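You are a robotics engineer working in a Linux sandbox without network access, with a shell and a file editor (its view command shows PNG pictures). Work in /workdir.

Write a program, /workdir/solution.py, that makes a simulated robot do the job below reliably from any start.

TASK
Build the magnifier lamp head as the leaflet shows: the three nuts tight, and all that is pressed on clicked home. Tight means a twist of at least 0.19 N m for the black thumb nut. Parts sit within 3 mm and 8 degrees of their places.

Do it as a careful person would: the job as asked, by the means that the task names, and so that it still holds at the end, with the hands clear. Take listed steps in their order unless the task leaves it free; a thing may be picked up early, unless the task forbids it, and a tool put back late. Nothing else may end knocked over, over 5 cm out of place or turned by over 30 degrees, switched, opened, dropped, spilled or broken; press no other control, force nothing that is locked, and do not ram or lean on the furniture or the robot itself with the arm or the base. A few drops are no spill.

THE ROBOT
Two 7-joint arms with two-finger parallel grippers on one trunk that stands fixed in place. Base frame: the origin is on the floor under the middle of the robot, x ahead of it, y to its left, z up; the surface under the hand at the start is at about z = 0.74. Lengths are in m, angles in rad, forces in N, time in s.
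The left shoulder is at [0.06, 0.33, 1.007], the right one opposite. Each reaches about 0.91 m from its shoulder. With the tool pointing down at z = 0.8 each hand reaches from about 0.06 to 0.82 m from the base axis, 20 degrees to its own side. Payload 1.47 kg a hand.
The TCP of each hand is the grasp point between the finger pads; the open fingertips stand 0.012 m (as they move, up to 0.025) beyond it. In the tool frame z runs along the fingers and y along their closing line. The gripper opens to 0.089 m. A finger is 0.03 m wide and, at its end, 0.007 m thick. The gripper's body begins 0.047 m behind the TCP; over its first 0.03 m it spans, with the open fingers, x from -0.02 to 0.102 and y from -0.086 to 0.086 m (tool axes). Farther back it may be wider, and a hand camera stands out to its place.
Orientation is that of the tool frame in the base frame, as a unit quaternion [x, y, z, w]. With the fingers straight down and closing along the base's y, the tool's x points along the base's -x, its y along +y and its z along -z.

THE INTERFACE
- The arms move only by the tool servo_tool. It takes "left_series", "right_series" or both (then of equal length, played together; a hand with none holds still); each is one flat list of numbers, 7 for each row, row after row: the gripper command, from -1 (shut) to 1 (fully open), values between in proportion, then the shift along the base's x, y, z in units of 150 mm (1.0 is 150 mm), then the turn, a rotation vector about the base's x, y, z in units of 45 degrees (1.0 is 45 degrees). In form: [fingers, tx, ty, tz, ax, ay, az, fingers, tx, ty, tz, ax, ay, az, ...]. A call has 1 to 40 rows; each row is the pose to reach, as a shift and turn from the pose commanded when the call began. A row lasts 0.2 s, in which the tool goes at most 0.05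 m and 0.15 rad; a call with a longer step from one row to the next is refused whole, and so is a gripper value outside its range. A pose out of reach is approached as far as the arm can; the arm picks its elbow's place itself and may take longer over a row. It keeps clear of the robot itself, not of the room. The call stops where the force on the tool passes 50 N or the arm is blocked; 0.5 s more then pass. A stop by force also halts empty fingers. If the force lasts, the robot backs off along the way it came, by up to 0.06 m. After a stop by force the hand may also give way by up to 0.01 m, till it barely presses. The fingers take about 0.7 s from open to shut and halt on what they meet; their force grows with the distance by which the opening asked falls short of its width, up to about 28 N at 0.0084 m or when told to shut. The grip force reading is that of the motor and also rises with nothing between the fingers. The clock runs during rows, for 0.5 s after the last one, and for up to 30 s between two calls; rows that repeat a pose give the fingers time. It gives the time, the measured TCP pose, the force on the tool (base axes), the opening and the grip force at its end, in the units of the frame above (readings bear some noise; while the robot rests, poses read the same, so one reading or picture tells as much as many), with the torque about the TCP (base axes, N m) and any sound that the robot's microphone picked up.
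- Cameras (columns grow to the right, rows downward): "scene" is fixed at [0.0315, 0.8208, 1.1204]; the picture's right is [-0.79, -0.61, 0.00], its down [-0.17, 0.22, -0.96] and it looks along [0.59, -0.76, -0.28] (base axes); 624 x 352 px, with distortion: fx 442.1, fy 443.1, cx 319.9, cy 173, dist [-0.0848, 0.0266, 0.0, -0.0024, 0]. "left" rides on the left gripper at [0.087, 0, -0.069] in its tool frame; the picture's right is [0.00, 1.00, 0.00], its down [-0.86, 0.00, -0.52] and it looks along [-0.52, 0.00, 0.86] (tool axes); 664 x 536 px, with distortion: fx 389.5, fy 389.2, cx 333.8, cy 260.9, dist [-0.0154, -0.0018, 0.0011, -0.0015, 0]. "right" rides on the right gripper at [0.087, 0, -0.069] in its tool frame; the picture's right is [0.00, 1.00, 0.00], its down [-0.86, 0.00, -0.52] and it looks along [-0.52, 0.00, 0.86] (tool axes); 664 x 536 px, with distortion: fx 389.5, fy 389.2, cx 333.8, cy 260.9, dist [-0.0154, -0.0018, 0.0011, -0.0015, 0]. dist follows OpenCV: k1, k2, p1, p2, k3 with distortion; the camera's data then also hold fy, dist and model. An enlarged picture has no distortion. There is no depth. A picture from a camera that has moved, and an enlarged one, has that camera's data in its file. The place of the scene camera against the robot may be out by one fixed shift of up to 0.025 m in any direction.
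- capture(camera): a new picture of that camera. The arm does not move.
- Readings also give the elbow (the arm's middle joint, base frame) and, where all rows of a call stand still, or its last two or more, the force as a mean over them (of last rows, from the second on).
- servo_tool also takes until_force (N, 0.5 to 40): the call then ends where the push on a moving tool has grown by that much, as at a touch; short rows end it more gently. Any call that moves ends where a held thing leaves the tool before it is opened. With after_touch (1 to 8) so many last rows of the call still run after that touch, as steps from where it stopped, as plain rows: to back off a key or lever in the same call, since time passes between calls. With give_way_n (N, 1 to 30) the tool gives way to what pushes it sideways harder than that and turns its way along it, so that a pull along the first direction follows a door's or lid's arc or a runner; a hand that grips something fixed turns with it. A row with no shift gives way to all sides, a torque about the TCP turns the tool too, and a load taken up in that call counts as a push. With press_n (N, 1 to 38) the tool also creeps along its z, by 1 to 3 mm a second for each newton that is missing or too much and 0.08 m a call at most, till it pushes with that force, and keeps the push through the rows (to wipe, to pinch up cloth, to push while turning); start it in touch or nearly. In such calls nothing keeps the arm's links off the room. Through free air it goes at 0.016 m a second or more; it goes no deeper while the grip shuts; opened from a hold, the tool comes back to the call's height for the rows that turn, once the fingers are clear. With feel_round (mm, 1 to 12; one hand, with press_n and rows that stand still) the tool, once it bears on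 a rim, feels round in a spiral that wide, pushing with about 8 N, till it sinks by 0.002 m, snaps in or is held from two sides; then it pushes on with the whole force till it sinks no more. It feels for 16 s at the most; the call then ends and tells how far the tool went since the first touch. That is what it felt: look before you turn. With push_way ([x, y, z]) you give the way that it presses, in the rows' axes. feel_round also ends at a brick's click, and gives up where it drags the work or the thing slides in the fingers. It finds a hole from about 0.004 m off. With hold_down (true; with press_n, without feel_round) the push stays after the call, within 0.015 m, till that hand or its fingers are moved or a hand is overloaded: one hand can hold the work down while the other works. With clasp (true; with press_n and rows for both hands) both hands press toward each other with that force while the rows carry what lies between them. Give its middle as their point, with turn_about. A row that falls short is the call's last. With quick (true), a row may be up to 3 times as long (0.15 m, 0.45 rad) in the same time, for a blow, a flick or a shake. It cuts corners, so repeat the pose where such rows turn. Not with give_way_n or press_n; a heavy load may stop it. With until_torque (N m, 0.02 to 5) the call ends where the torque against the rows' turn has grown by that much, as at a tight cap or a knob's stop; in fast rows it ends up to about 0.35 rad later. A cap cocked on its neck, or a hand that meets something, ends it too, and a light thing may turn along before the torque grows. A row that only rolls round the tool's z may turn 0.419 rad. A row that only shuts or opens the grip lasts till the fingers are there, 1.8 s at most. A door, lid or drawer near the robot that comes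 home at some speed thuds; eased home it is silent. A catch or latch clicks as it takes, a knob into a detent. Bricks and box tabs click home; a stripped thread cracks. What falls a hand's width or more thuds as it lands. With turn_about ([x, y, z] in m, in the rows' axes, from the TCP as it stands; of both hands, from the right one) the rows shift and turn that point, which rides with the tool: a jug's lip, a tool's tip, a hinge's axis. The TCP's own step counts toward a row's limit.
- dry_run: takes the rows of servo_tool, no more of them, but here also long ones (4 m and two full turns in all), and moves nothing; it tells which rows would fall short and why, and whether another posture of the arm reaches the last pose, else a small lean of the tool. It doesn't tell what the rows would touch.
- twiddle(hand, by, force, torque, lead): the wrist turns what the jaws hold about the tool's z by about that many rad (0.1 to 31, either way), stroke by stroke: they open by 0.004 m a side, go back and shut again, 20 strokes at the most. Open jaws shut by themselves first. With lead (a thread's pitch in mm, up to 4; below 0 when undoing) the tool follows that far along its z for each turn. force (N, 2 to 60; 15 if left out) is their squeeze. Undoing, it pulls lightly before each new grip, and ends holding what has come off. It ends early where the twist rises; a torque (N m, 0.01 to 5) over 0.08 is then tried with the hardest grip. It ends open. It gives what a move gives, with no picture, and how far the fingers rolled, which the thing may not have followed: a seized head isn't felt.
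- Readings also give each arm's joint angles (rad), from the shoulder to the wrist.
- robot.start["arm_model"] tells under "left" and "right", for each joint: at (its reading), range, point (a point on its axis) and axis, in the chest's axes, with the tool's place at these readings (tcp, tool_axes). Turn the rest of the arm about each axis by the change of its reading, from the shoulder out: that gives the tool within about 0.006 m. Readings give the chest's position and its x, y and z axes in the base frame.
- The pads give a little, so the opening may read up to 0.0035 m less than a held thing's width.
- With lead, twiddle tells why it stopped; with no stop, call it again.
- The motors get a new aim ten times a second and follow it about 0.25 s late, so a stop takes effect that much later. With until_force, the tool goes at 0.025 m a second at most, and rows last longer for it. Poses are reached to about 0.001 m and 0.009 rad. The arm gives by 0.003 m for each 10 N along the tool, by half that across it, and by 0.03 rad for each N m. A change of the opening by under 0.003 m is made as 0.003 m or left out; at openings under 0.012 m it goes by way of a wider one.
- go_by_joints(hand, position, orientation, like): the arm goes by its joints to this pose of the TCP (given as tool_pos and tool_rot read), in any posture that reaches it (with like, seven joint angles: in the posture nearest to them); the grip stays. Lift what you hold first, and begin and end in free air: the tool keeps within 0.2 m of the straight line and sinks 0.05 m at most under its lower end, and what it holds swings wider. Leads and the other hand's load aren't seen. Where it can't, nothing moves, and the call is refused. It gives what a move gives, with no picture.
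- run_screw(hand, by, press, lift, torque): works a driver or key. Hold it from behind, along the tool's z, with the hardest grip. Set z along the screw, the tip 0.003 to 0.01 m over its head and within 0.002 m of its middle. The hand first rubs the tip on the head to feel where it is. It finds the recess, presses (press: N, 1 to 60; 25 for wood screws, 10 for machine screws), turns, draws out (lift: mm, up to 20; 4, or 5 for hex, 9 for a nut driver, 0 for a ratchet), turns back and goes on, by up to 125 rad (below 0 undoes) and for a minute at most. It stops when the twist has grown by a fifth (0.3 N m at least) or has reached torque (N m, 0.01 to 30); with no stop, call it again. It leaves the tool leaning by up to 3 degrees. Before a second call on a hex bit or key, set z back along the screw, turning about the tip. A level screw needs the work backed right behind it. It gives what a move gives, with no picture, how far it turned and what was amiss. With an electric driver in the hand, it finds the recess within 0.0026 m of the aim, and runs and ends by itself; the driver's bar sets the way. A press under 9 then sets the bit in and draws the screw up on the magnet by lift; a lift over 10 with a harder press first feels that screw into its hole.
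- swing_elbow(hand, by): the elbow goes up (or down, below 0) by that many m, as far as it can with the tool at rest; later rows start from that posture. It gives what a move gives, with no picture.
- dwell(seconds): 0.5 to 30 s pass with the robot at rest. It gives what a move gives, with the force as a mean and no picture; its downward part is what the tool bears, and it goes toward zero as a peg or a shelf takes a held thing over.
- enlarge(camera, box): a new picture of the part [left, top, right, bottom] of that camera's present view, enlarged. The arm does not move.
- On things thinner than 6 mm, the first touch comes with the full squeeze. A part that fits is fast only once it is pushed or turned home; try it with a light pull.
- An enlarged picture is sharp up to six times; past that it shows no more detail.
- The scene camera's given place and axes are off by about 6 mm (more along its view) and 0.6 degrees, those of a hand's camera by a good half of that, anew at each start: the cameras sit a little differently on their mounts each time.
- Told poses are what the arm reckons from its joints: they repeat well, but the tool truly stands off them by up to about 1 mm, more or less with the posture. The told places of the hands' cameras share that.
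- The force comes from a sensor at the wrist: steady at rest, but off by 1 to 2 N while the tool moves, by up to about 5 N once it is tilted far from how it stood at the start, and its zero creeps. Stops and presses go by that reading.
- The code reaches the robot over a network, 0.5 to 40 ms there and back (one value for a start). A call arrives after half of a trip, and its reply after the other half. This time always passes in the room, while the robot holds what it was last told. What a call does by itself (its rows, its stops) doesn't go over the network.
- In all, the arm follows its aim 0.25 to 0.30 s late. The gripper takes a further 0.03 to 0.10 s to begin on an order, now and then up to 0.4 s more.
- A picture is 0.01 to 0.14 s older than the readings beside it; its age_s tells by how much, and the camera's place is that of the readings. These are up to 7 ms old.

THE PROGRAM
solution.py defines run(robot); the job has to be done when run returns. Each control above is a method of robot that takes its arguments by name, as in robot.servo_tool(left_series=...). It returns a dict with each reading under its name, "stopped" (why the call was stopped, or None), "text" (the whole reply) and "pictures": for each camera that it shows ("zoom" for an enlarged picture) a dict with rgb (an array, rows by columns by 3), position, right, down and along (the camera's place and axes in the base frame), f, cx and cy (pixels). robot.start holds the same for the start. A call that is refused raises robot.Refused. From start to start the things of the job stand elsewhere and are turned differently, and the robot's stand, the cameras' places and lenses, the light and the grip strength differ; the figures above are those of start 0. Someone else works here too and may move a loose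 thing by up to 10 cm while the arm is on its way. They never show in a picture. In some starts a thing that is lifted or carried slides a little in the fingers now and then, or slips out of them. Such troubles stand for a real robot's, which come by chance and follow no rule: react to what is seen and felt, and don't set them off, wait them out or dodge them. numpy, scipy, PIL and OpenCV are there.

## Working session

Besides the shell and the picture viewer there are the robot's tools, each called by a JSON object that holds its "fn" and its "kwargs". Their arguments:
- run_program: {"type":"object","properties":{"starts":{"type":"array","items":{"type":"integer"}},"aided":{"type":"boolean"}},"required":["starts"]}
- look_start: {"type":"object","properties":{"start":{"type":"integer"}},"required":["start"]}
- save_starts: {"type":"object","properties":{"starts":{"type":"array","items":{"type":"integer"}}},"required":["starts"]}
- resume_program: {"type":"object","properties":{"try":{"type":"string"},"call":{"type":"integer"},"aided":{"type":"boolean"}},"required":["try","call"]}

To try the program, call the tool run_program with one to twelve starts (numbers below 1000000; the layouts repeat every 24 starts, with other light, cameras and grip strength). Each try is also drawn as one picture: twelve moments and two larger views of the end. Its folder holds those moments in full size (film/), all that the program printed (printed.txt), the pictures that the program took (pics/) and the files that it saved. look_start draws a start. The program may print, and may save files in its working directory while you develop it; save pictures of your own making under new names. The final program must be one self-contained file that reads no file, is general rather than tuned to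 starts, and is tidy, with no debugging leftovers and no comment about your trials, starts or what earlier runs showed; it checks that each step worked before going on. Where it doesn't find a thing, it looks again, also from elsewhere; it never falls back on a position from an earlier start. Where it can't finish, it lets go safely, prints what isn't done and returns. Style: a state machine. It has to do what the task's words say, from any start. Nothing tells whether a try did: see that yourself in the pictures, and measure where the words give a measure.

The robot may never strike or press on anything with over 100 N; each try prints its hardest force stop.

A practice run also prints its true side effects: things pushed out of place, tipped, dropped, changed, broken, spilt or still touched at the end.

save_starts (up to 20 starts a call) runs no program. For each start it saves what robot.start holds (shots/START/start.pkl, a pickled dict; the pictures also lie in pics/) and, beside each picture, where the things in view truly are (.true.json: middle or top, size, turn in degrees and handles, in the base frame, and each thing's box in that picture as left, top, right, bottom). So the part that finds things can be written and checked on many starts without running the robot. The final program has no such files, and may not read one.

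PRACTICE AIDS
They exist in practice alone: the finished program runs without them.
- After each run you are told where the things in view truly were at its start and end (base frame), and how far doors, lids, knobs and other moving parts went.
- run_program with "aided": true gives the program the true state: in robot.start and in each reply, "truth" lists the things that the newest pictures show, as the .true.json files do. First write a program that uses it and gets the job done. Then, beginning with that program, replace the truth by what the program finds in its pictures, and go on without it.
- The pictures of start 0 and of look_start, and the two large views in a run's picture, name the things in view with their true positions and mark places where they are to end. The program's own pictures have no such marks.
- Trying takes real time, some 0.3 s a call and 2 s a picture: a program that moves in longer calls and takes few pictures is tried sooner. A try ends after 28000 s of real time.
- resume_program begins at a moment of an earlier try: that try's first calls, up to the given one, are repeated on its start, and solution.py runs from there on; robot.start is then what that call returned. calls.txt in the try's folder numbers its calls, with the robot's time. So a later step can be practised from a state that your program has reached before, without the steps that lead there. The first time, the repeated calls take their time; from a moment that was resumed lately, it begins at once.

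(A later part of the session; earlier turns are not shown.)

{"fn": "run_program", "kwargs": {"starts": [44,45,46,47,60,61,62,63,64,65,66,67], "aided": false}}

```text
start 44: the program ran to its end; ended at 3023 s after 2368 calls; force stops 0; side effects: none; picture: runs/046_start44/film.png
truly, at the start (base frame, m): cushion ring middle [0.639, -0.389, 0.754], turned 114.0 degrees; magnifier lens middle [0.509, -0.414, 0.757], turned -18.0 degrees; clamp ring middle [0.741, -0.233, 0.756], turned -90.0 degrees; black thumb nut middle [0.471, -0.126, 0.747], turned 37.0 degrees; black thumb nut middle [0.782, -0.421, 0.757], turned -61.0 degrees; black thumb nut middle [0.764, -0.349, 0.757], turned -88.0 degrees; yellow bulb unit middle [0.577, 0.088, 0.759], turned 113.0 degrees; yellow bulb unit middle [0.565, 0.327, 0.759], turned -162.0 degrees; yellow bulb unit middle [0.53, 0.314, 0.759], turned 72.0 degrees; purple bulb unit middle [0.503, 0.172, 0.759], turned 108.0 degrees; purple bulb unit middle [0.683, 0.082, 0.759], turned -96.0 degrees; purple bulb unit middle [0.594, 0.369, 0.749], turned -104.0 degrees; lamp driver middle [0.521, -0.199, 0.76], turned 161.0 degrees; red plug-in fuse middle [0.606, -0.268, 0.759], turned -90.0 degrees; neck hood middle [0.769, 0.037, 0.768], turned -90.0 degrees; dimmer knob middle [0.769, -0.121, 0.758], turned -90.0 degrees
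truly, at the end (base frame, m): cushion ring middle [0.603, -0.042, 0.762], turned 141.0 degrees; magnifier lens middle [0.604, -0.042, 0.774], turned 34.0 degrees; clamp ring middle [0.614, -0.042, 0.788], turned -91.0 degrees; black thumb nut middle [0.573, -0.093, 0.792], turned 10.0 degrees; black thumb nut middle [0.664, -0.043, 0.792], turned -56.0 degrees; black thumb nut middle [0.574, 0.011, 0.792], turned -75.0 degrees; yellow bulb unit middle [0.602, -0.126, 0.767], turned 96.0 degrees; yellow bulb unit middle [0.532, 0.001, 0.767], turned 158.0 degrees; yellow bulb unit middle [0.677, -0.001, 0.767], turned 39.0 degrees; purple bulb unit middle [0.676, -0.085, 0.767], turned 86.0 degrees; purple bulb unit middle [0.53, -0.083, 0.767], turned -139.0 degrees; purple bulb unit middle [0.605, 0.042, 0.767], turned 75.0 degrees; lamp driver middle [0.735, -0.044, 0.769], turned 89.0 degrees; red plug-in fuse middle [0.767, -0.044, 0.768], turned -91.0 degrees; neck hood middle [0.747, -0.044, 0.777], turned -91.0 degrees; dimmer knob middle [0.747, -0.044, 0.794], turned -78.0 degrees
PICK: the right hand did not get where it was sent
ALIGN: the neck hood has moved in the fingers
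ALIGN: the neck hood has moved in the fingers
ALIGN: the neck hood has moved in the fingers
The lamp head is built.

start 45: the program ran to its end; ended at 2614 s after 2099 calls; force stops 0; side effects: none; picture: runs/046_start45/film.png
truly, at the start (base frame, m): cushion ring middle [0.756, -0.28, 0.754], turned -101.0 degrees; magnifier lens middle [0.627, -0.26, 0.757], turned -171.0 degrees; clamp ring middle [0.741, -0.133, 0.756], turned -90.0 degrees; black thumb nut middle [0.533, -0.325, 0.757], turned 53.0 degrees; black thumb nut middle [0.521, -0.099, 0.757], turned 25.0 degrees; black thumb nut middle [0.501, -0.271, 0.757], turned 52.0 degrees; yellow bulb unit middle [0.587, 0.192, 0.759], turned 100.0 degrees; yellow bulb unit middle [0.685, 0.188, 0.759], turned 90.0 degrees; yellow bulb unit middle [0.508, 0.327, 0.759], turned -81.0 degrees; purple bulb unit middle [0.487, 0.395, 0.759], turned 106.0 degrees; purple bulb unit middle [0.467, 0.453, 0.749], turned 93.0 degrees; purple bulb unit middle [0.553, 0.477, 0.749], turned 118.0 degrees; lamp driver middle [0.489, -0.173, 0.76], turned 80.0 degrees; red plug-in fuse middle [0.65, -0.167, 0.755], turned -78.0 degrees; neck hood middle [0.769, 0.137, 0.768], turned -90.0 degrees; dimmer knob middle [0.769, -0.021, 0.758], turned -90.0 degrees
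truly, at the end (base frame, m): cushion ring middle [0.603, 0.058, 0.762], turned -71.0 degrees; magnifier lens middle [0.604, 0.058, 0.774], turned -139.0 degrees; clamp ring middle [0.614, 0.058, 0.788], turned -90.0 degrees; black thumb nut middle [0.663, 0.058, 0.792], turned 82.0 degrees; black thumb nut middle [0.573, 0.006, 0.792], turned 6.0 degrees; black thumb nut middle [0.574, 0.11, 0.792], turned 61.0 degrees; yellow bulb unit middle [0.603, -0.026, 0.767], turned 83.0 degrees; yellow bulb unit middle [0.531, 0.101, 0.767], turned 84.0 degrees; yellow bulb unit middle [0.676, 0.1, 0.767], turned -95.0 degrees; purple bulb unit middle [0.604, 0.142, 0.767], turned 82.0 degrees; purple bulb unit middle [0.676, 0.016, 0.767], turned -101.0 degrees; purple bulb unit middle [0.53, 0.017, 0.767], turned 66.0 degrees; red plug-in fuse middle [0.766, 0.058, 0.768], turned 90.0 degrees; neck hood middle [0.746, 0.058, 0.777], turned -90.0 degrees; dimmer knob middle [0.746, 0.058, 0.794], turned -91.0 degrees; diffuser ring middle [0.603, 0.058, 0.782], turned -120.0 degrees
The lamp head is built.

start 46: the program ran to its end; ended at 2482 s after 1986 calls; force stops 0; side effects: none; picture: runs/046_start46/film.png
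truly, at the start (base frame, m): cushion ring middle [0.787, -0.355, 0.754], turned 20.0 degrees; magnifier lens middle [0.646, -0.343, 0.757], turned -42.0 degrees; clamp ring middle [0.741, -0.183, 0.756], turned -90.0 degrees; black thumb nut middle [0.468, -0.009, 0.747], turned 162.0 degrees; black thumb nut middle [0.561, -0.134, 0.757], turned -38.0 degrees; black thumb nut middle [0.496, -0.269, 0.757], turned -12.0 degrees; yellow bulb unit middle [0.539, 0.147, 0.759], turned -90.0 degrees; yellow bulb unit middle [0.539, 0.328, 0.759], turned 73.0 degrees; yellow bulb unit middle [0.475, 0.403, 0.749], turned 152.0 degrees; purple bulb unit middle [0.493, 0.326, 0.759], turned 21.0 degrees; purple bulb unit middle [0.636, 0.22, 0.759], turned 15.0 degrees; purple bulb unit middle [0.507, 0.282, 0.759], turned -98.0 degrees; lamp driver middle [0.606, -0.153, 0.76], turned -90.0 degrees; red plug-in fuse middle [0.585, -0.243, 0.755], turned -59.0 degrees; neck hood middle [0.476, 0.182, 0.766], turned -164.0 degrees; dimmer knob middle [0.654, -0.172, 0.758], turned 160.0 degrees
truly, at the end (base frame, m): magnifier lens middle [0.605, 0.008, 0.774], turned -3.0 degrees; clamp ring middle [0.616, 0.008, 0.788], turned -90.0 degrees; black thumb nut middle [0.575, -0.044, 0.792], turned 147.0 degrees; black thumb nut middle [0.575, 0.059, 0.792], turned -46.0 degrees; black thumb nut middle [0.665, 0.008, 0.792], turned -21.0 degrees; yellow bulb unit middle [0.678, 0.05, 0.767], turned -56.0 degrees; yellow bulb unit middle [0.605, -0.076, 0.767], turned 15.0 degrees; yellow bulb unit middle [0.532, 0.05, 0.767], turned 106.0 degrees; purple bulb unit middle [0.532, -0.035, 0.767], turned -22.0 degrees; purple bulb unit middle [0.678, -0.034, 0.767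], turned -8.0 degrees; purple bulb unit middle [0.605, 0.092, 0.767], turned -114.0 degrees; lamp driver middle [0.736, 0.008, 0.769], turned -90.0 degrees; neck hood middle [0.748, 0.008, 0.777], turned -90.0 degrees; dimmer knob middle [0.748, 0.008, 0.794], turned 174.0 degrees; diffuser ring middle [0.605, 0.008, 0.782], turned -24.0 degrees; blue plug middle [0.58, -0.589, 0.746], turned 90.0 degrees
The lamp head is built.

start 47: the program ran to its end; ended at 2891 s after 2293 calls; force stops 0; side effects: none; picture: runs/046_start47/film.png
truly, at the start (base frame, m): cushion ring middle [0.685, -0.392, 0.754], turned -141.0 degrees; magnifier lens middle [0.418, -0.391, 0.757], turned -169.0 degrees; clamp ring middle [0.641, -0.233, 0.756], turned -90.0 degrees; black thumb nut middle [0.373, -0.103, 0.747], turned -142.0 degrees; black thumb nut middle [0.401, -0.231, 0.757], turned 22.0 degrees; black thumb nut middle [0.549, -0.295, 0.757], turned -106.0 degrees; yellow bulb unit middle [0.439, 0.097, 0.759], turned -90.0 degrees; yellow bulb unit middle [0.392, 0.219, 0.759], turned -30.0 degrees; yellow bulb unit middle [0.476, 0.372, 0.749], turned -52.0 degrees; purple bulb unit middle [0.367, 0.045, 0.749], turned 62.0 degrees; purple bulb unit middle [0.429, 0.372, 0.749], turned 120.0 degrees; purple bulb unit middle [0.429, 0.268, 0.759], turned 91.0 degrees; lamp driver middle [0.583, -0.46, 0.755], turned 79.0 degrees; red plug-in fuse middle [0.42, -0.305, 0.755], turned -143.0 degrees; neck hood middle [0.669, 0.037, 0.768], turned -90.0 degrees; dimmer knob middle [0.669, -0.121, 0.758], turned -90.0 degrees
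truly, at the end (base frame, m): cushion ring middle [0.503, -0.042, 0.762], turned -111.0 degrees; magnifier lens middle [0.504, -0.041, 0.774], turned -125.0 degrees; clamp ring middle [0.514, -0.042, 0.788], turned -91.0 degrees; black thumb nut middle [0.474, 0.011, 0.792], turned -169.0 degrees; black thumb nut middle [0.563, -0.043, 0.792], turned 13.0 degrees; black thumb nut middle [0.472, -0.093, 0.792], turned -98.0 degrees; yellow bulb unit middle [0.431, 0.002, 0.767], turned -107.0 degrees; yellow bulb unit middle [0.576, -0.001, 0.767], turned -52.0 degrees; yellow bulb unit middle [0.501, -0.125, 0.767], turned -55.0 degrees; purple bulb unit middle [0.429, -0.082, 0.767], turned -65.0 degrees; purple bulb unit middle [0.505, 0.043, 0.767], turned -52.0 degrees; purple bulb unit middle [0.575, -0.085, 0.767], turned 67.0 degrees; red plug-in fuse middle [0.666, -0.044, 0.768], turned 89.0 degrees; neck hood middle [0.646, -0.044, 0.777], turned -91.0 degrees; dimmer knob middle [0.646, -0.044, 0.794], turned -89.0 degrees; diffuser ring middle [0.503, -0.041, 0.782], turned -124.0 degrees
PICK: the fingers hold 0.0 mm, not the thumb nut
The lamp head is built.

start 60: the program ran to its end; ended at 2854 s after 2245 calls; force stops 0; side effects: none; picture: runs/046_start60/film.png
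truly, at the start (base frame, m): cushion ring middle [0.646, -0.373, 0.754], turned -90.0 degrees; magnifier lens middle [0.525, -0.404, 0.757], turned 6.0 degrees; clamp ring middle [0.641, -0.233, 0.756], turned -90.0 degrees; black thumb nut middle [0.37, -0.193, 0.752], turned -102.0 degrees; black thumb nut middle [0.632, -0.459, 0.747], turned -79.0 degrees; black thumb nut middle [0.439, -0.34, 0.757], turned 3.0 degrees; yellow bulb unit middle [0.439, 0.097, 0.759], turned -90.0 degrees; yellow bulb unit middle [0.455, 0.271, 0.759], turned -136.0 degrees; yellow bulb unit middle [0.431, 0.366, 0.749], turned -147.0 degrees; purple bulb unit middle [0.379, 0.363, 0.749], turned -123.0 degrees; purple bulb unit middle [0.4, 0.317, 0.759], turned -33.0 degrees; purple bulb unit middle [0.367, 0.223, 0.749], turned 82.0 degrees; lamp driver middle [0.374, -0.263, 0.757], turned 134.0 degrees; red plug-in fuse middle [0.449, -0.384, 0.755], turned 20.0 degrees; neck hood middle [0.669, 0.037, 0.768], turned -90.0 degrees; dimmer knob middle [0.669, -0.121, 0.758], turned -90.0 degrees
truly, at the end (base frame, m): magnifier lens middle [0.505, -0.039, 0.774], turned 45.0 degrees; clamp ring middle [0.516, -0.039, 0.788], turned -92.0 degrees; black thumb nut middle [0.476, 0.014, 0.792], turned -3.0 degrees; black thumb nut middle [0.473, -0.09, 0.792], turned -54.0 degrees; black thumb nut middle [0.565, -0.041, 0.792], turned 0.0 degrees; yellow bulb unit middle [0.579, 0.001, 0.767], turned -94.0 degrees; yellow bulb unit middle [0.433, 0.005, 0.767], turned -174.0 degrees; yellow bulb unit middle [0.502, -0.123, 0.767], turned 165.0 degrees; purple bulb unit middle [0.431, -0.079, 0.767], turned 141.0 degrees; purple bulb unit middle [0.507, 0.045, 0.767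], turned -67.0 degrees; purple bulb unit middle [0.576, -0.083, 0.767], turned 66.0 degrees; neck hood middle [0.648, -0.044, 0.777], turned -92.0 degrees; dimmer knob middle [0.648, -0.044, 0.794], turned -79.0 degrees; diffuser ring middle [0.505, -0.039, 0.782], turned -121.0 degrees; blue lead middle [0.569, -0.66, 0.743]
INSPECT: the thumb nut is not where it was
The lamp head is built.

start 61: the program ran to its end; ended at 2643 s after 2117 calls; force stops 0; side effects: none; picture: runs/046_start61/film.png
truly, at the start (base frame, m): cushion ring middle [0.745, -0.403, 0.754], turned 23.0 degrees; magnifier lens middle [0.621, -0.373, 0.757], turned -90.0 degrees; clamp ring middle [0.741, -0.233, 0.756], turned -90.0 degrees; black thumb nut middle [0.535, -0.434, 0.757], turned 100.0 degrees; black thumb nut middle [0.575, -0.2, 0.757], turned 51.0 degrees; black thumb nut middle [0.649, -0.248, 0.757], turned 159.0 degrees; yellow bulb unit middle [0.652, 0.118, 0.759], turned 6.0 degrees; yellow bulb unit middle [0.52, 0.373, 0.749], turned -83.0 degrees; yellow bulb unit middle [0.492, 0.093, 0.759], turned 161.0 degrees; purple bulb unit middle [0.505, 0.287, 0.759], turned 144.0 degrees; purple bulb unit middle [0.494, 0.241, 0.759], turned 92.0 degrees; purple bulb unit middle [0.714, 0.133, 0.759], turned -70.0 degrees; lamp driver middle [0.468, -0.322, 0.755], turned 165.0 degrees; red plug-in fuse middle [0.519, -0.277, 0.755], turned -28.0 degrees; neck hood middle [0.769, 0.037, 0.768], turned -90.0 degrees; dimmer knob middle [0.638, -0.199, 0.758], turned 162.0 degrees
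truly, at the end (base frame, m): cushion ring middle [0.604, -0.042, 0.762], turned 54.0 degrees; magnifier lens middle [0.604, -0.042, 0.774], turned -59.0 degrees; clamp ring middle [0.615, -0.042, 0.788], turned -91.0 degrees; black thumb nut middle [0.664, -0.043, 0.792], turned 121.0 degrees; black thumb nut middle [0.575, 0.011, 0.792], turned 45.0 degrees; black thumb nut middle [0.573, -0.093, 0.792], turned 154.0 degrees; yellow bulb unit middle [0.532, 0.001, 0.767], turned -9.0 degrees; yellow bulb unit middle [0.603, -0.126, 0.767], turned -91.0 degrees; yellow bulb unit middle [0.678, -0.001, 0.767], turned 164.0 degrees; purple bulb unit middle [0.531, -0.083, 0.767], turned 105.0 degrees; purple bulb unit middle [0.676, -0.085, 0.767], turned 51.0 degrees; purple bulb unit middle [0.605, 0.042, 0.767], turned -82.0 degrees; neck hood middle [0.747, -0.044, 0.777], turned -91.0 degrees; dimmer knob middle [0.747, -0.044, 0.794], turned 173.0 degrees; diffuser ring middle [0.604, -0.042, 0.782], turned -134.0 degrees
ALIGN: the diffuser ring has moved in the fingers
ALIGN: the diffuser ring has moved in the fingers
The lamp head is built.

start 62: the program ran to its end; ended at 3423 s after 2609 calls; force stops 0; side effects: none; picture: runs/046_start62/film.png
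truly, at the start (base frame, m): cushion ring middle [0.791, -0.268, 0.754], turned 175.0 degrees; magnifier lens middle [0.527, -0.292, 0.757], turned -23.0 degrees; clamp ring middle [0.741, -0.133, 0.756], turned -90.0 degrees; black thumb nut middle [0.478, -0.175, 0.752], turned 106.0 degrees; black thumb nut middle [0.469, -0.107, 0.747], turned -138.0 degrees; black thumb nut middle [0.625, -0.192, 0.757], turned -80.0 degrees; yellow bulb unit middle [0.577, 0.184, 0.759], turned 164.0 degrees; yellow bulb unit middle [0.467, 0.096, 0.749], turned 172.0 degrees; yellow bulb unit middle [0.53, 0.477, 0.749], turned 178.0 degrees; purple bulb unit middle [0.549, 0.282, 0.759], turned 11.0 degrees; purple bulb unit middle [0.469, 0.208, 0.749], turned -88.0 degrees; purple bulb unit middle [0.491, 0.404, 0.759], turned 138.0 degrees; lamp driver middle [0.667, -0.339, 0.76], turned -2.0 degrees; red plug-in fuse middle [0.711, -0.227, 0.755], turned 26.0 degrees; neck hood middle [0.769, 0.137, 0.768], turned -90.0 degrees; dimmer knob middle [0.769, -0.021, 0.758], turned -90.0 degrees
truly, at the end (base frame, m): cushion ring middle [0.603, 0.057, 0.762], turned -149.0 degrees; magnifier lens middle [0.603, 0.057, 0.774], turned 6.0 degrees; clamp ring middle [0.613, 0.057, 0.788], turned -90.0 degrees; black thumb nut middle [0.663, 0.057, 0.792], turned -63.0 degrees; black thumb nut middle [0.573, 0.005, 0.792], turned -163.0 degrees; black thumb nut middle [0.573, 0.109, 0.792], turned -73.0 degrees; yellow bulb unit middle [0.603, -0.027, 0.767], turned 145.0 degrees; yellow bulb unit middle [0.53, 0.099, 0.767], turned -65.0 degrees; yellow bulb unit middle [0.676, 0.099, 0.767], turned 79.0 degrees; purple bulb unit middle [0.603, 0.141, 0.767], turned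 2.0 degrees; purple bulb unit middle [0.676, 0.015, 0.767], turned 89.0 degrees; purple bulb unit middle [0.531, 0.015, 0.767], turned 93.0 degrees; red plug-in fuse middle [0.766, 0.057, 0.768], turned 90.0 degrees; neck hood middle [0.746, 0.057, 0.777], turned -90.0 degrees; dimmer knob middle [0.746, 0.057, 0.794], turned -85.0 degrees; diffuser ring middle [0.603, 0.057, 0.783], turned -118.0 degrees
ALIGN: the yellow bulb unit has moved in the fingers
INSPECT: the housing is not in sight
SURVEY: the housing is not in sight
SURVEY: the housing is not in sight
SURVEY: the housing is not in sight
SURVEY: the housing is not in sight
SURVEY: the housing is not in sight
SURVEY: the housing is not in sight
SURVEY: the housing is not in sight
SURVEY: the housing is not in sight
SURVEY: the housing is not in sight
SURVEY: the housing is not in sight
Not done: diffuser ring not fitted

start 63: the program ran to its end; ended at 2684 s after 2134 calls; force stops 0; side effects: none; picture: runs/046_start63/film.png
truly, at the start (base frame, m): cushion ring middle [0.646, -0.373, 0.754], turned -90.0 degrees; magnifier lens middle [0.491, -0.411, 0.757], turned 93.0 degrees; clamp ring middle [0.625, -0.244, 0.756], turned 89.0 degrees; black thumb nut middle [0.375, -0.05, 0.749], turned 86.0 degrees; black thumb nut middle [0.431, -0.243, 0.757], turned -90.0 degrees; black thumb nut middle [0.566, -0.381, 0.757], turned 3.0 degrees; yellow bulb unit middle [0.539, 0.127, 0.759], turned 33.0 degrees; yellow bulb unit middle [0.368, 0.059, 0.749], turned 168.0 degrees; yellow bulb unit middle [0.574, 0.141, 0.759], turned -89.0 degrees; purple bulb unit middle [0.398, 0.249, 0.759], turned 12.0 degrees; purple bulb unit middle [0.377, 0.187, 0.749], turned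 -75.0 degrees; purple bulb unit middle [0.399, 0.137, 0.759], turned -50.0 degrees; lamp driver middle [0.459, -0.194, 0.76], turned -135.0 degrees; red plug-in fuse middle [0.404, -0.304, 0.755], turned -145.0 degrees; neck hood middle [0.669, 0.037, 0.768], turned -90.0 degrees; dimmer knob middle [0.669, -0.121, 0.758], turned -90.0 degrees
truly, at the end (base frame, m): magnifier lens middle [0.505, -0.041, 0.774], turned 138.0 degrees; clamp ring middle [0.5, -0.05, 0.788], turned 149.0 degrees; black thumb nut middle [0.476, 0.012, 0.792], turned 83.0 degrees; black thumb nut middle [0.474, -0.092, 0.792], turned -99.0 degrees; black thumb nut middle [0.565, -0.042, 0.792], turned 16.0 degrees; yellow bulb unit middle [0.503, -0.125, 0.767], turned 9.0 degrees; yellow bulb unit middle [0.433, 0.002, 0.767], turned -60.0 degrees; yellow bulb unit middle [0.578, 0.0, 0.767], turned 20.0 degrees; purple bulb unit middle [0.431, -0.082, 0.767], turned -23.0 degrees; purple bulb unit middle [0.577, -0.084, 0.767], turned -91.0 degrees; purple bulb unit middle [0.506, 0.043, 0.767], turned -48.0 degrees; neck hood middle [0.648, -0.043, 0.777], turned -91.0 degrees; dimmer knob middle [0.648, -0.043, 0.794], turned -79.0 degrees; diffuser ring middle [0.505, -0.041, 0.782], turned 153.0 degrees; blue plug middle [0.48, -0.639, 0.746], turned 90.0 degrees; blue lead middle [0.569, -0.66, 0.743]
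INSPECT: the yellow bulb unit is not where it was
PICK: the left hand did not get where it was sent
The lamp head is built.

start 64: the program ran to its end; ended at 2706 s after 2148 calls; force stops 0; side effects: none; picture: runs/046_start64/film.png
truly, at the start (base frame, m): cushion ring middle [0.546, -0.373, 0.754], turned -90.0 degrees; magnifier lens middle [0.421, -0.373, 0.757], turned -90.0 degrees; clamp ring middle [0.531, -0.241, 0.756], turned -102.0 degrees; black thumb nut middle [0.276, -0.262, 0.749], turned -65.0 degrees; black thumb nut middle [0.376, -0.198, 0.757], turned 75.0 degrees; black thumb nut middle [0.342, -0.273, 0.757], turned -61.0 degrees; yellow bulb unit middle [0.356, 0.091, 0.759], turned 142.0 degrees; yellow bulb unit middle [0.27, 0.323, 0.749], turned 94.0 degrees; yellow bulb unit middle [0.331, 0.217, 0.759], turned 91.0 degrees; purple bulb unit middle [0.277, 0.101, 0.749], turned -13.0 degrees; purple bulb unit middle [0.27, 0.299, 0.749], turned -89.0 degrees; purple bulb unit middle [0.364, 0.263, 0.759], turned 160.0 degrees; lamp driver middle [0.269, -0.105, 0.755], turned -7.0 degrees; red plug-in fuse middle [0.312, -0.359, 0.755], turned -161.0 degrees; neck hood middle [0.569, 0.037, 0.768], turned -90.0 degrees; dimmer knob middle [0.631, -0.312, 0.748], turned -47.0 degrees
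truly, at the end (base frame, m): magnifier lens middle [0.406, -0.042, 0.774], turned -50.0 degrees; clamp ring middle [0.416, -0.041, 0.788], turned -91.0 degrees; black thumb nut middle [0.377, 0.011, 0.792], turned -13.0 degrees; black thumb nut middle [0.374, -0.093, 0.792], turned 66.0 degrees; black thumb nut middle [0.466, -0.043, 0.792], turned -65.0 degrees; yellow bulb unit middle [0.403, -0.125, 0.767], turned 133.0 degrees; yellow bulb unit middle [0.334, 0.002, 0.767], turned 43.0 degrees; yellow bulb unit middle [0.479, -0.001, 0.767], turned 80.0 degrees; purple bulb unit middle [0.408, 0.042, 0.767], turned 8.0 degrees; purple bulb unit middle [0.477, -0.085, 0.767], turned 133.0 degrees; neck hood middle [0.549, -0.045, 0.777], turned -92.0 degrees; dimmer knob middle [0.549, -0.045, 0.794], turned -16.0 degrees; diffuser ring middle [0.406, -0.041, 0.782], turned -126.0 degrees
The lamp head is built.

start 65: the program ran to its end; ended at 2570 s after 2087 calls; force stops 0; side effects: none; picture: runs/046_start65/film.png
truly, at the start (base frame, m): cushion ring middle [0.646, -0.373, 0.754], turned -90.0 degrees; magnifier lens middle [0.457, -0.384, 0.757], turned 1.0 degrees; clamp ring middle [0.665, -0.229, 0.756], turned -169.0 degrees; black thumb nut middle [0.729, -0.361, 0.747], turned -86.0 degrees; black thumb nut middle [0.395, -0.233, 0.757], turned 178.0 degrees; black thumb nut middle [0.468, -0.305, 0.757], turned 125.0 degrees; yellow bulb unit middle [0.549, 0.086, 0.759], turned -53.0 degrees; yellow bulb unit middle [0.416, 0.289, 0.759], turned -82.0 degrees; yellow bulb unit middle [0.497, 0.35, 0.759], turned 19.0 degrees; purple bulb unit middle [0.434, 0.175, 0.759], turned -79.0 degrees; purple bulb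 unit middle [0.402, 0.25, 0.759], turned 144.0 degrees; purple bulb unit middle [0.414, 0.094, 0.759], turned 71.0 degrees; lamp driver middle [0.662, -0.458, 0.755], turned 173.0 degrees; red plug-in fuse middle [0.542, -0.319, 0.755], turned -106.0 degrees; neck hood middle [0.669, 0.037, 0.768], turned -90.0 degrees; dimmer knob middle [0.669, -0.121, 0.758], turned -90.0 degrees
truly, at the end (base frame, m): cushion ring middle [0.504, -0.04, 0.762], turned -49.0 degrees; magnifier lens middle [0.505, -0.04, 0.774], turned 43.0 degrees; clamp ring middle [0.515, -0.04, 0.788], turned -92.0 degrees; black thumb nut middle [0.477, 0.013, 0.792], turned -68.0 degrees; black thumb nut middle [0.565, -0.042, 0.792], turned 165.0 degrees; black thumb nut middle [0.473, -0.091, 0.792], turned 128.0 degrees; yellow bulb unit middle [0.502, -0.124, 0.767], turned -72.0 degrees; yellow bulb unit middle [0.579, -0.001, 0.767], turned -114.0 degrees; yellow bulb unit middle [0.434, 0.004, 0.767], turned -19.0 degrees; purple bulb unit middle [0.508, 0.044, 0.767], turned -95.0 degrees; purple bulb unit middle [0.576, -0.085, 0.767], turned 114.0 degrees; purple bulb unit middle [0.431, -0.08, 0.767], turned 57.0 degrees; red plug-in fuse middle [0.668, -0.046, 0.768], turned 88.0 degrees; neck hood middle [0.648, -0.045, 0.777], turned -92.0 degrees; dimmer knob middle [0.648, -0.045, 0.794], turned -83.0 degrees; diffuser ring middle [0.505, -0.04, 0.782], turned -121.0 degrees
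The lamp head is built.

start 66: the program ran to its end; ended at 4720 s after 3632 calls; force stops 0; side effects: none; picture: runs/046_start66/film.png
truly, at the start (base frame, m): cushion ring middle [0.8, -0.276, 0.754], turned -145.0 degrees; magnifier lens middle [0.518, -0.291, 0.757], turned 52.0 degrees; clamp ring middle [0.741, -0.133, 0.756], turned -90.0 degrees; black thumb nut middle [0.629, -0.135, 0.757], turned -57.0 degrees; black thumb nut middle [0.473, -0.107, 0.747], turned -143.0 degrees; black thumb nut middle [0.656, -0.216, 0.757], turned 94.0 degrees; yellow bulb unit middle [0.539, 0.197, 0.759], turned -90.0 degrees; yellow bulb unit middle [0.474, 0.183, 0.749], turned 134.0 degrees; yellow bulb unit middle [0.46, 0.249, 0.749], turned 89.0 degrees; purple bulb unit middle [0.488, 0.318, 0.759], turned 39.0 degrees; purple bulb unit middle [0.493, 0.416, 0.759], turned -136.0 degrees; purple bulb unit middle [0.548, 0.482, 0.749], turned -4.0 degrees; lamp driver middle [0.586, -0.079, 0.76], turned -104.0 degrees; red plug-in fuse middle [0.645, -0.274, 0.755], turned 68.0 degrees; neck hood middle [0.769, 0.137, 0.768], turned -90.0 degrees; dimmer knob middle [0.469, 0.069, 0.748], turned -104.0 degrees
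truly, at the end (base frame, m): cushion ring middle [0.603, 0.059, 0.762], turned -118.0 degrees; magnifier lens middle [0.603, 0.059, 0.774], turned 81.0 degrees; clamp ring middle [0.614, 0.059, 0.788], turned -89.0 degrees; black thumb nut middle [0.574, 0.007, 0.792], turned 11.0 degrees; black thumb nut middle [0.572, 0.111, 0.792], turned -72.0 degrees; black thumb nut middle [0.663, 0.06, 0.792], turned 93.0 degrees; yellow bulb unit middle [0.53, 0.1, 0.767], turned -107.0 degrees; yellow bulb unit middle [0.604, -0.025, 0.767], turned 38.0 degrees; yellow bulb unit middle [0.675, 0.102, 0.767], turned -148.0 degrees; purple bulb unit middle [0.602, 0.143, 0.767], turned 27.0 degrees; purple bulb unit middle [0.531, 0.016, 0.767], turned 178.0 degrees; purple bulb unit middle [0.676, 0.018, 0.767], turned -171.0 degrees; lamp driver middle [0.734, 0.06, 0.769], turned -89.0 degrees; neck hood middle [0.746, 0.06, 0.777], turned -89.0 degrees; dimmer knob middle [0.746, 0.06, 0.794], turned -87.0 degrees; diffuser ring middle [0.603, 0.059, 0.782], turned -130.0 degrees
INSPECT: the thumb nut is not where it was
INSPECT: the thumb nut is not where it was
INSPECT: the thumb nut is not where it was
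The lamp head is built.

start 67: the program ran to its end; ended at 4557 s after 3566 calls; force stops 0; side effects: none; picture: runs/046_start67/film.png
truly, at the start (base frame, m): cushion ring middle [0.621, -0.4, 0.754], turned -88.0 degrees; magnifier lens middle [0.418, -0.387, 0.757], turned 79.0 degrees; clamp ring middle [0.641, -0.233, 0.756], turned -90.0 degrees; black thumb nut middle [0.553, -0.234, 0.757], turned 106.0 degrees; black thumb nut middle [0.372, -0.195, 0.747], turned -104.0 degrees; black thumb nut middle [0.403, -0.294, 0.757], turned -8.0 degrees; yellow bulb unit middle [0.439, 0.097, 0.759], turned -90.0 degrees; yellow bulb unit middle [0.413, 0.292, 0.759], turned -96.0 degrees; yellow bulb unit middle [0.53, 0.377, 0.749], turned -1.0 degrees; purple bulb unit middle [0.39, 0.355, 0.759], turned -27.0 degrees; purple bulb unit middle [0.371, 0.279, 0.749], turned -27.0 degrees; purple bulb unit middle [0.372, 0.169, 0.749], turned -89.0 degrees; lamp driver middle [0.356, -0.098, 0.75], turned 121.0 degrees; red plug-in fuse middle [0.694, -0.329, 0.755], turned -137.0 degrees; neck hood middle [0.669, 0.037, 0.768], turned -90.0 degrees; dimmer knob middle [0.669, -0.121, 0.758], turned -90.0 degrees
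truly, at the end (base frame, m): cushion ring middle [0.506, -0.043, 0.762], turned -57.0 degrees; magnifier lens middle [0.506, -0.043, 0.774], turned 122.0 degrees; clamp ring middle [0.517, -0.043, 0.788], turned -91.0 degrees; black thumb nut middle [0.566, -0.043, 0.792], turned -65.0 degrees; black thumb nut middle [0.476, 0.01, 0.792], turned 86.0 degrees; black thumb nut middle [0.505, 0.102, 0.757], turned -28.0 degrees; yellow bulb unit middle [0.439, 0.097, 0.759], turned -90.0 degrees; yellow bulb unit middle [0.413, 0.292, 0.759], turned -96.0 degrees; yellow bulb unit middle [0.53, 0.377, 0.749], turned -1.0 degrees; purple bulb unit middle [0.39, 0.355, 0.759], turned -27.0 degrees; purple bulb unit middle [0.371, 0.279, 0.749], turned -27.0 degrees; purple bulb unit middle [0.372, 0.169, 0.749], turned -89.0 degrees; lamp driver middle [0.356, -0.098, 0.75], turned 121.0 degrees; red plug-in fuse middle [0.694, -0.329, 0.755], turned -137.0 degrees; neck hood middle [0.669, 0.037, 0.768], turned -90.0 degrees; dimmer knob middle [0.669, -0.121, 0.758], turned -90.0 degrees
INSPECT: the thumb nut is not where it was
INSPECT: the thumb nut is not where it was
CHOOSE: no thumb nut is in sight
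CHOOSE: no thumb nut is in sight
INSPECT: the housing is not in sight
CHOOSE: no thumb nut is in sight
CHOOSE: no thumb nut is in sight
CHOOSE: no thumb nut is in sight
CHOOSE: no thumb nut is in sight
CHOOSE: no thumb nut is in sight
INSPECT: the housing is not in sight
CHOOSE: no thumb nut is in sight
Not done: thumb nut not fitted, yellow bulb unit not fitted, yellow bulb unit not fitted, yellow bulb unit not fitted, purple bulb unit not fitted, purple bulb unit not fitted, purple bulb unit not fitted, fuse not fitted, lamp driver not fitted, neck hood not fitted, dimmer knob not fitted, diffuser ring not fitted, thumb nut not tight, thumb nut not tight, thumb nut not tight
```

```bash
cd /workdir; cat > /tmp/idx.py <<'EOF'
import sys,glob
run,t0,t1=sys.argv[1],float(sys.argv[2]),float(sys.argv[3])
calls=[l.split() for l in open(f'runs/{run}/calls.txt')]
en=[(int(c[0]),float(c[1])) for c in calls if c[3]=='enlarge']
pics=sorted(int(f.split('/')[-1].split('_')[0]) for f in glob.glob(f'runs/{run}/pics/*_zoom.png'))
gaps=[(calls[i][0],calls[i][1]) for i in range(1,len(calls)) if float(calls[i][1])-float(calls[i-1][1])>9 and calls[i-1][3]=='enlarge']
print(run,len(en),len(pics),'gaps',gaps)
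print(' '.join(f'{p}(c{c}@{t:.0f})' for (c,t),p in zip(en,pics) if t0<t<t1))
EOF
python3 /tmp/idx.py 046_start62 2600 3050; python3 /tmp/idx.py 046_start67 800 2000;  python3 /tmp/idx.py 046_start66 800 1000
```

```text
046_start62 384 384 gaps [('95', '132.0'), ('1163', '1533.8'), ('1523', '1989.0'), ('2229', '2817.7')]
2122(c2048@2601) 2123(c2049@2601) 2148(c2074@2634) 2151(c2077@2636) 2154(c2080@2639) 2160(c2086@2647) 2170(c2096@2658) 2174(c2100@2662) 2175(c2101@2662) 2196(c2122@2689) 2199(c2125@2692) 2202(c2128@2695) 2208(c2134@2706) 2220(c2145@2718) 2224(c2149@2722) 2225(c2150@2722) 2257(c2182@2756) 2260(c2185@2758) 2263(c2188@2761) 2269(c2194@2771) 2279(c2204@2782) 2283(c2208@2786) 2284(c2209@2787) 2297(c2222@2800) 2300(c2225@2803) 2303(c2228@2806) 2306(c2231@2819) 2310(c2235@2823) 2314(c2239@2830) 2317(c2242@2833) 2321(c2246@2839) 2324(c2249@2842) 2329(c2254@2850) 2332(c2257@2853) 2337(c2261@2862) 2340(c2264@2867) 2343(c2267@2873) 2346(c2270@2880) 2349(c2273@2883) 2353(c2277@2891) 2356(c2280@2894) 2361(c2285@2902) 2364(c2288@2905) 2368(c2292@2913) 2371(c2295@2916) 2375(c2299@2924) 2378(c2302@2930) 2381(c2305@2935) 2384(c2308@2943) 2387(c2311@2946) 2391(c2315@2952) 2394(c2318@2955) 2398(c2322@2961) 2401(c2325@2964) 2405(c2329@2972) 2408(c2332@2976) 2412(c2336@2983) 2415(c2339@2988) 2418(c2342@2993) 2421(c2345@3002) 2424(c2348@3004) 2428(c2352@3011) 2432(c2355@3015) 2436(c2359@3021) 2439(c2362@3025) 2443(c2366@3032) 2446(c2369@3034) 2451(c2374@3044) 2454(c2377@3049)
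046_start67 708 708 gaps [('95', '130.3'), ('178', '226.0'), ('290', '353.2'), ('941', '1225.3'), ('952', '1246.1'), ('988', '1300.8'), ('1490', '1998.5'), ('1680', '2218.1'), ('1719', '2270.9'), ('1790', '2373.5'), ('1895', '2490.8'), ('2060', '2695.2'), ('2238', '2904.2'), ('2298', '2974.7'), ('2331', '3027.2'), ('2406', '3114.0'), ('2452', '3170.3'), ('2509', '3233.7'), ('2583', '3336.8'), ('2677', '3446.5'), ('2723', '3501.2'), ('2919', '3743.8'), ('2954', '3793.2'), ('2987', '3848.3'), ('3015', '3882.6'), ('3119', '3999.9'), ('3142', '4034.7'), ('3228', '4151.5'), ('3513', '4482.4'), ('3560', '4539.4')]
876(c819@1082) 879(c822@1085) 882(c825@1088) 886(c829@1091) 889(c832@1094) 892(c835@1096) 897(c840@1102) 900(c843@1106) 904(c847@1113) 907(c850@1116) 911(c854@1122) 915(c857@1125) 919(c861@1132) 922(c864@1136) 926(c868@1144) 929(c871@1154) 932(c874@1156) 935(c877@1159) 938(c880@1162) 941(c883@1164) 944(c886@1167) 948(c890@1170) 951(c893@1173) 954(c896@1175) 959(c901@1180) 962(c904@1182) 966(c907@1185) 971(c912@1189) 974(c915@1192) 977(c918@1194) 982(c923@1198) 985(c926@1201) 988(c929@1203) 993(c934@1208) 996(c937@1210) 999(c940@1213) 1004(c945@1228) 1007(c948@1231) 1010(c951@1233) 1018(c958@1257) 1021(c961@1260) 1024(c964@1262) 1029(c969@1267) 1032(c972@1270) 1035(c975@1272) 1041(c981@1282) 1044(c984@1284) 1047(c987@1287) 1053(c993@1309) 1065(c1004@1322) 1069(c1008@1325) 1070(c1009@1325) 1079(c1018@1336) 1082(c1021@1339) 1136(c1074@1416) 1189(c1126@1493) 1244(c1180@1571) 1253(c1189@1582) 1256(c1192@1584) 1259(c1195@1587) 1262(c1198@1589) 1265(c1201@1592) 1268(c1204@1595) 1272(c1208@1602) 1275(c1211@1605) 1278(c1214@1608) 1288(c1223@1623) 1291(c1226@1626) 1294(c1229@1629) 1301(c1236@1640) 1323(c1258@1675) 1326(c1261@1677) 1329(c1264@1680) 1335(c1270@1689) 1347(c1282@1703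) 1352(c1286@1708) 1353(c1287@1708) 1371(c1305@1731) 1374(c1308@1734) 1434(c1367@1817) 1487(c1419@1892) 1541(c1473@1967) 1551(c1483@1982) 1554(c1486@1985) 1557(c1489@1987)
046_start66 399 399 gaps [('95', '132.9'), ('620', '801.9'), ('974', '1299.4'), ('1952', '2626.3'), ('2251', '3022.3'), ('2280', '3057.5')]
676(c624@808) 679(c627@811)
```

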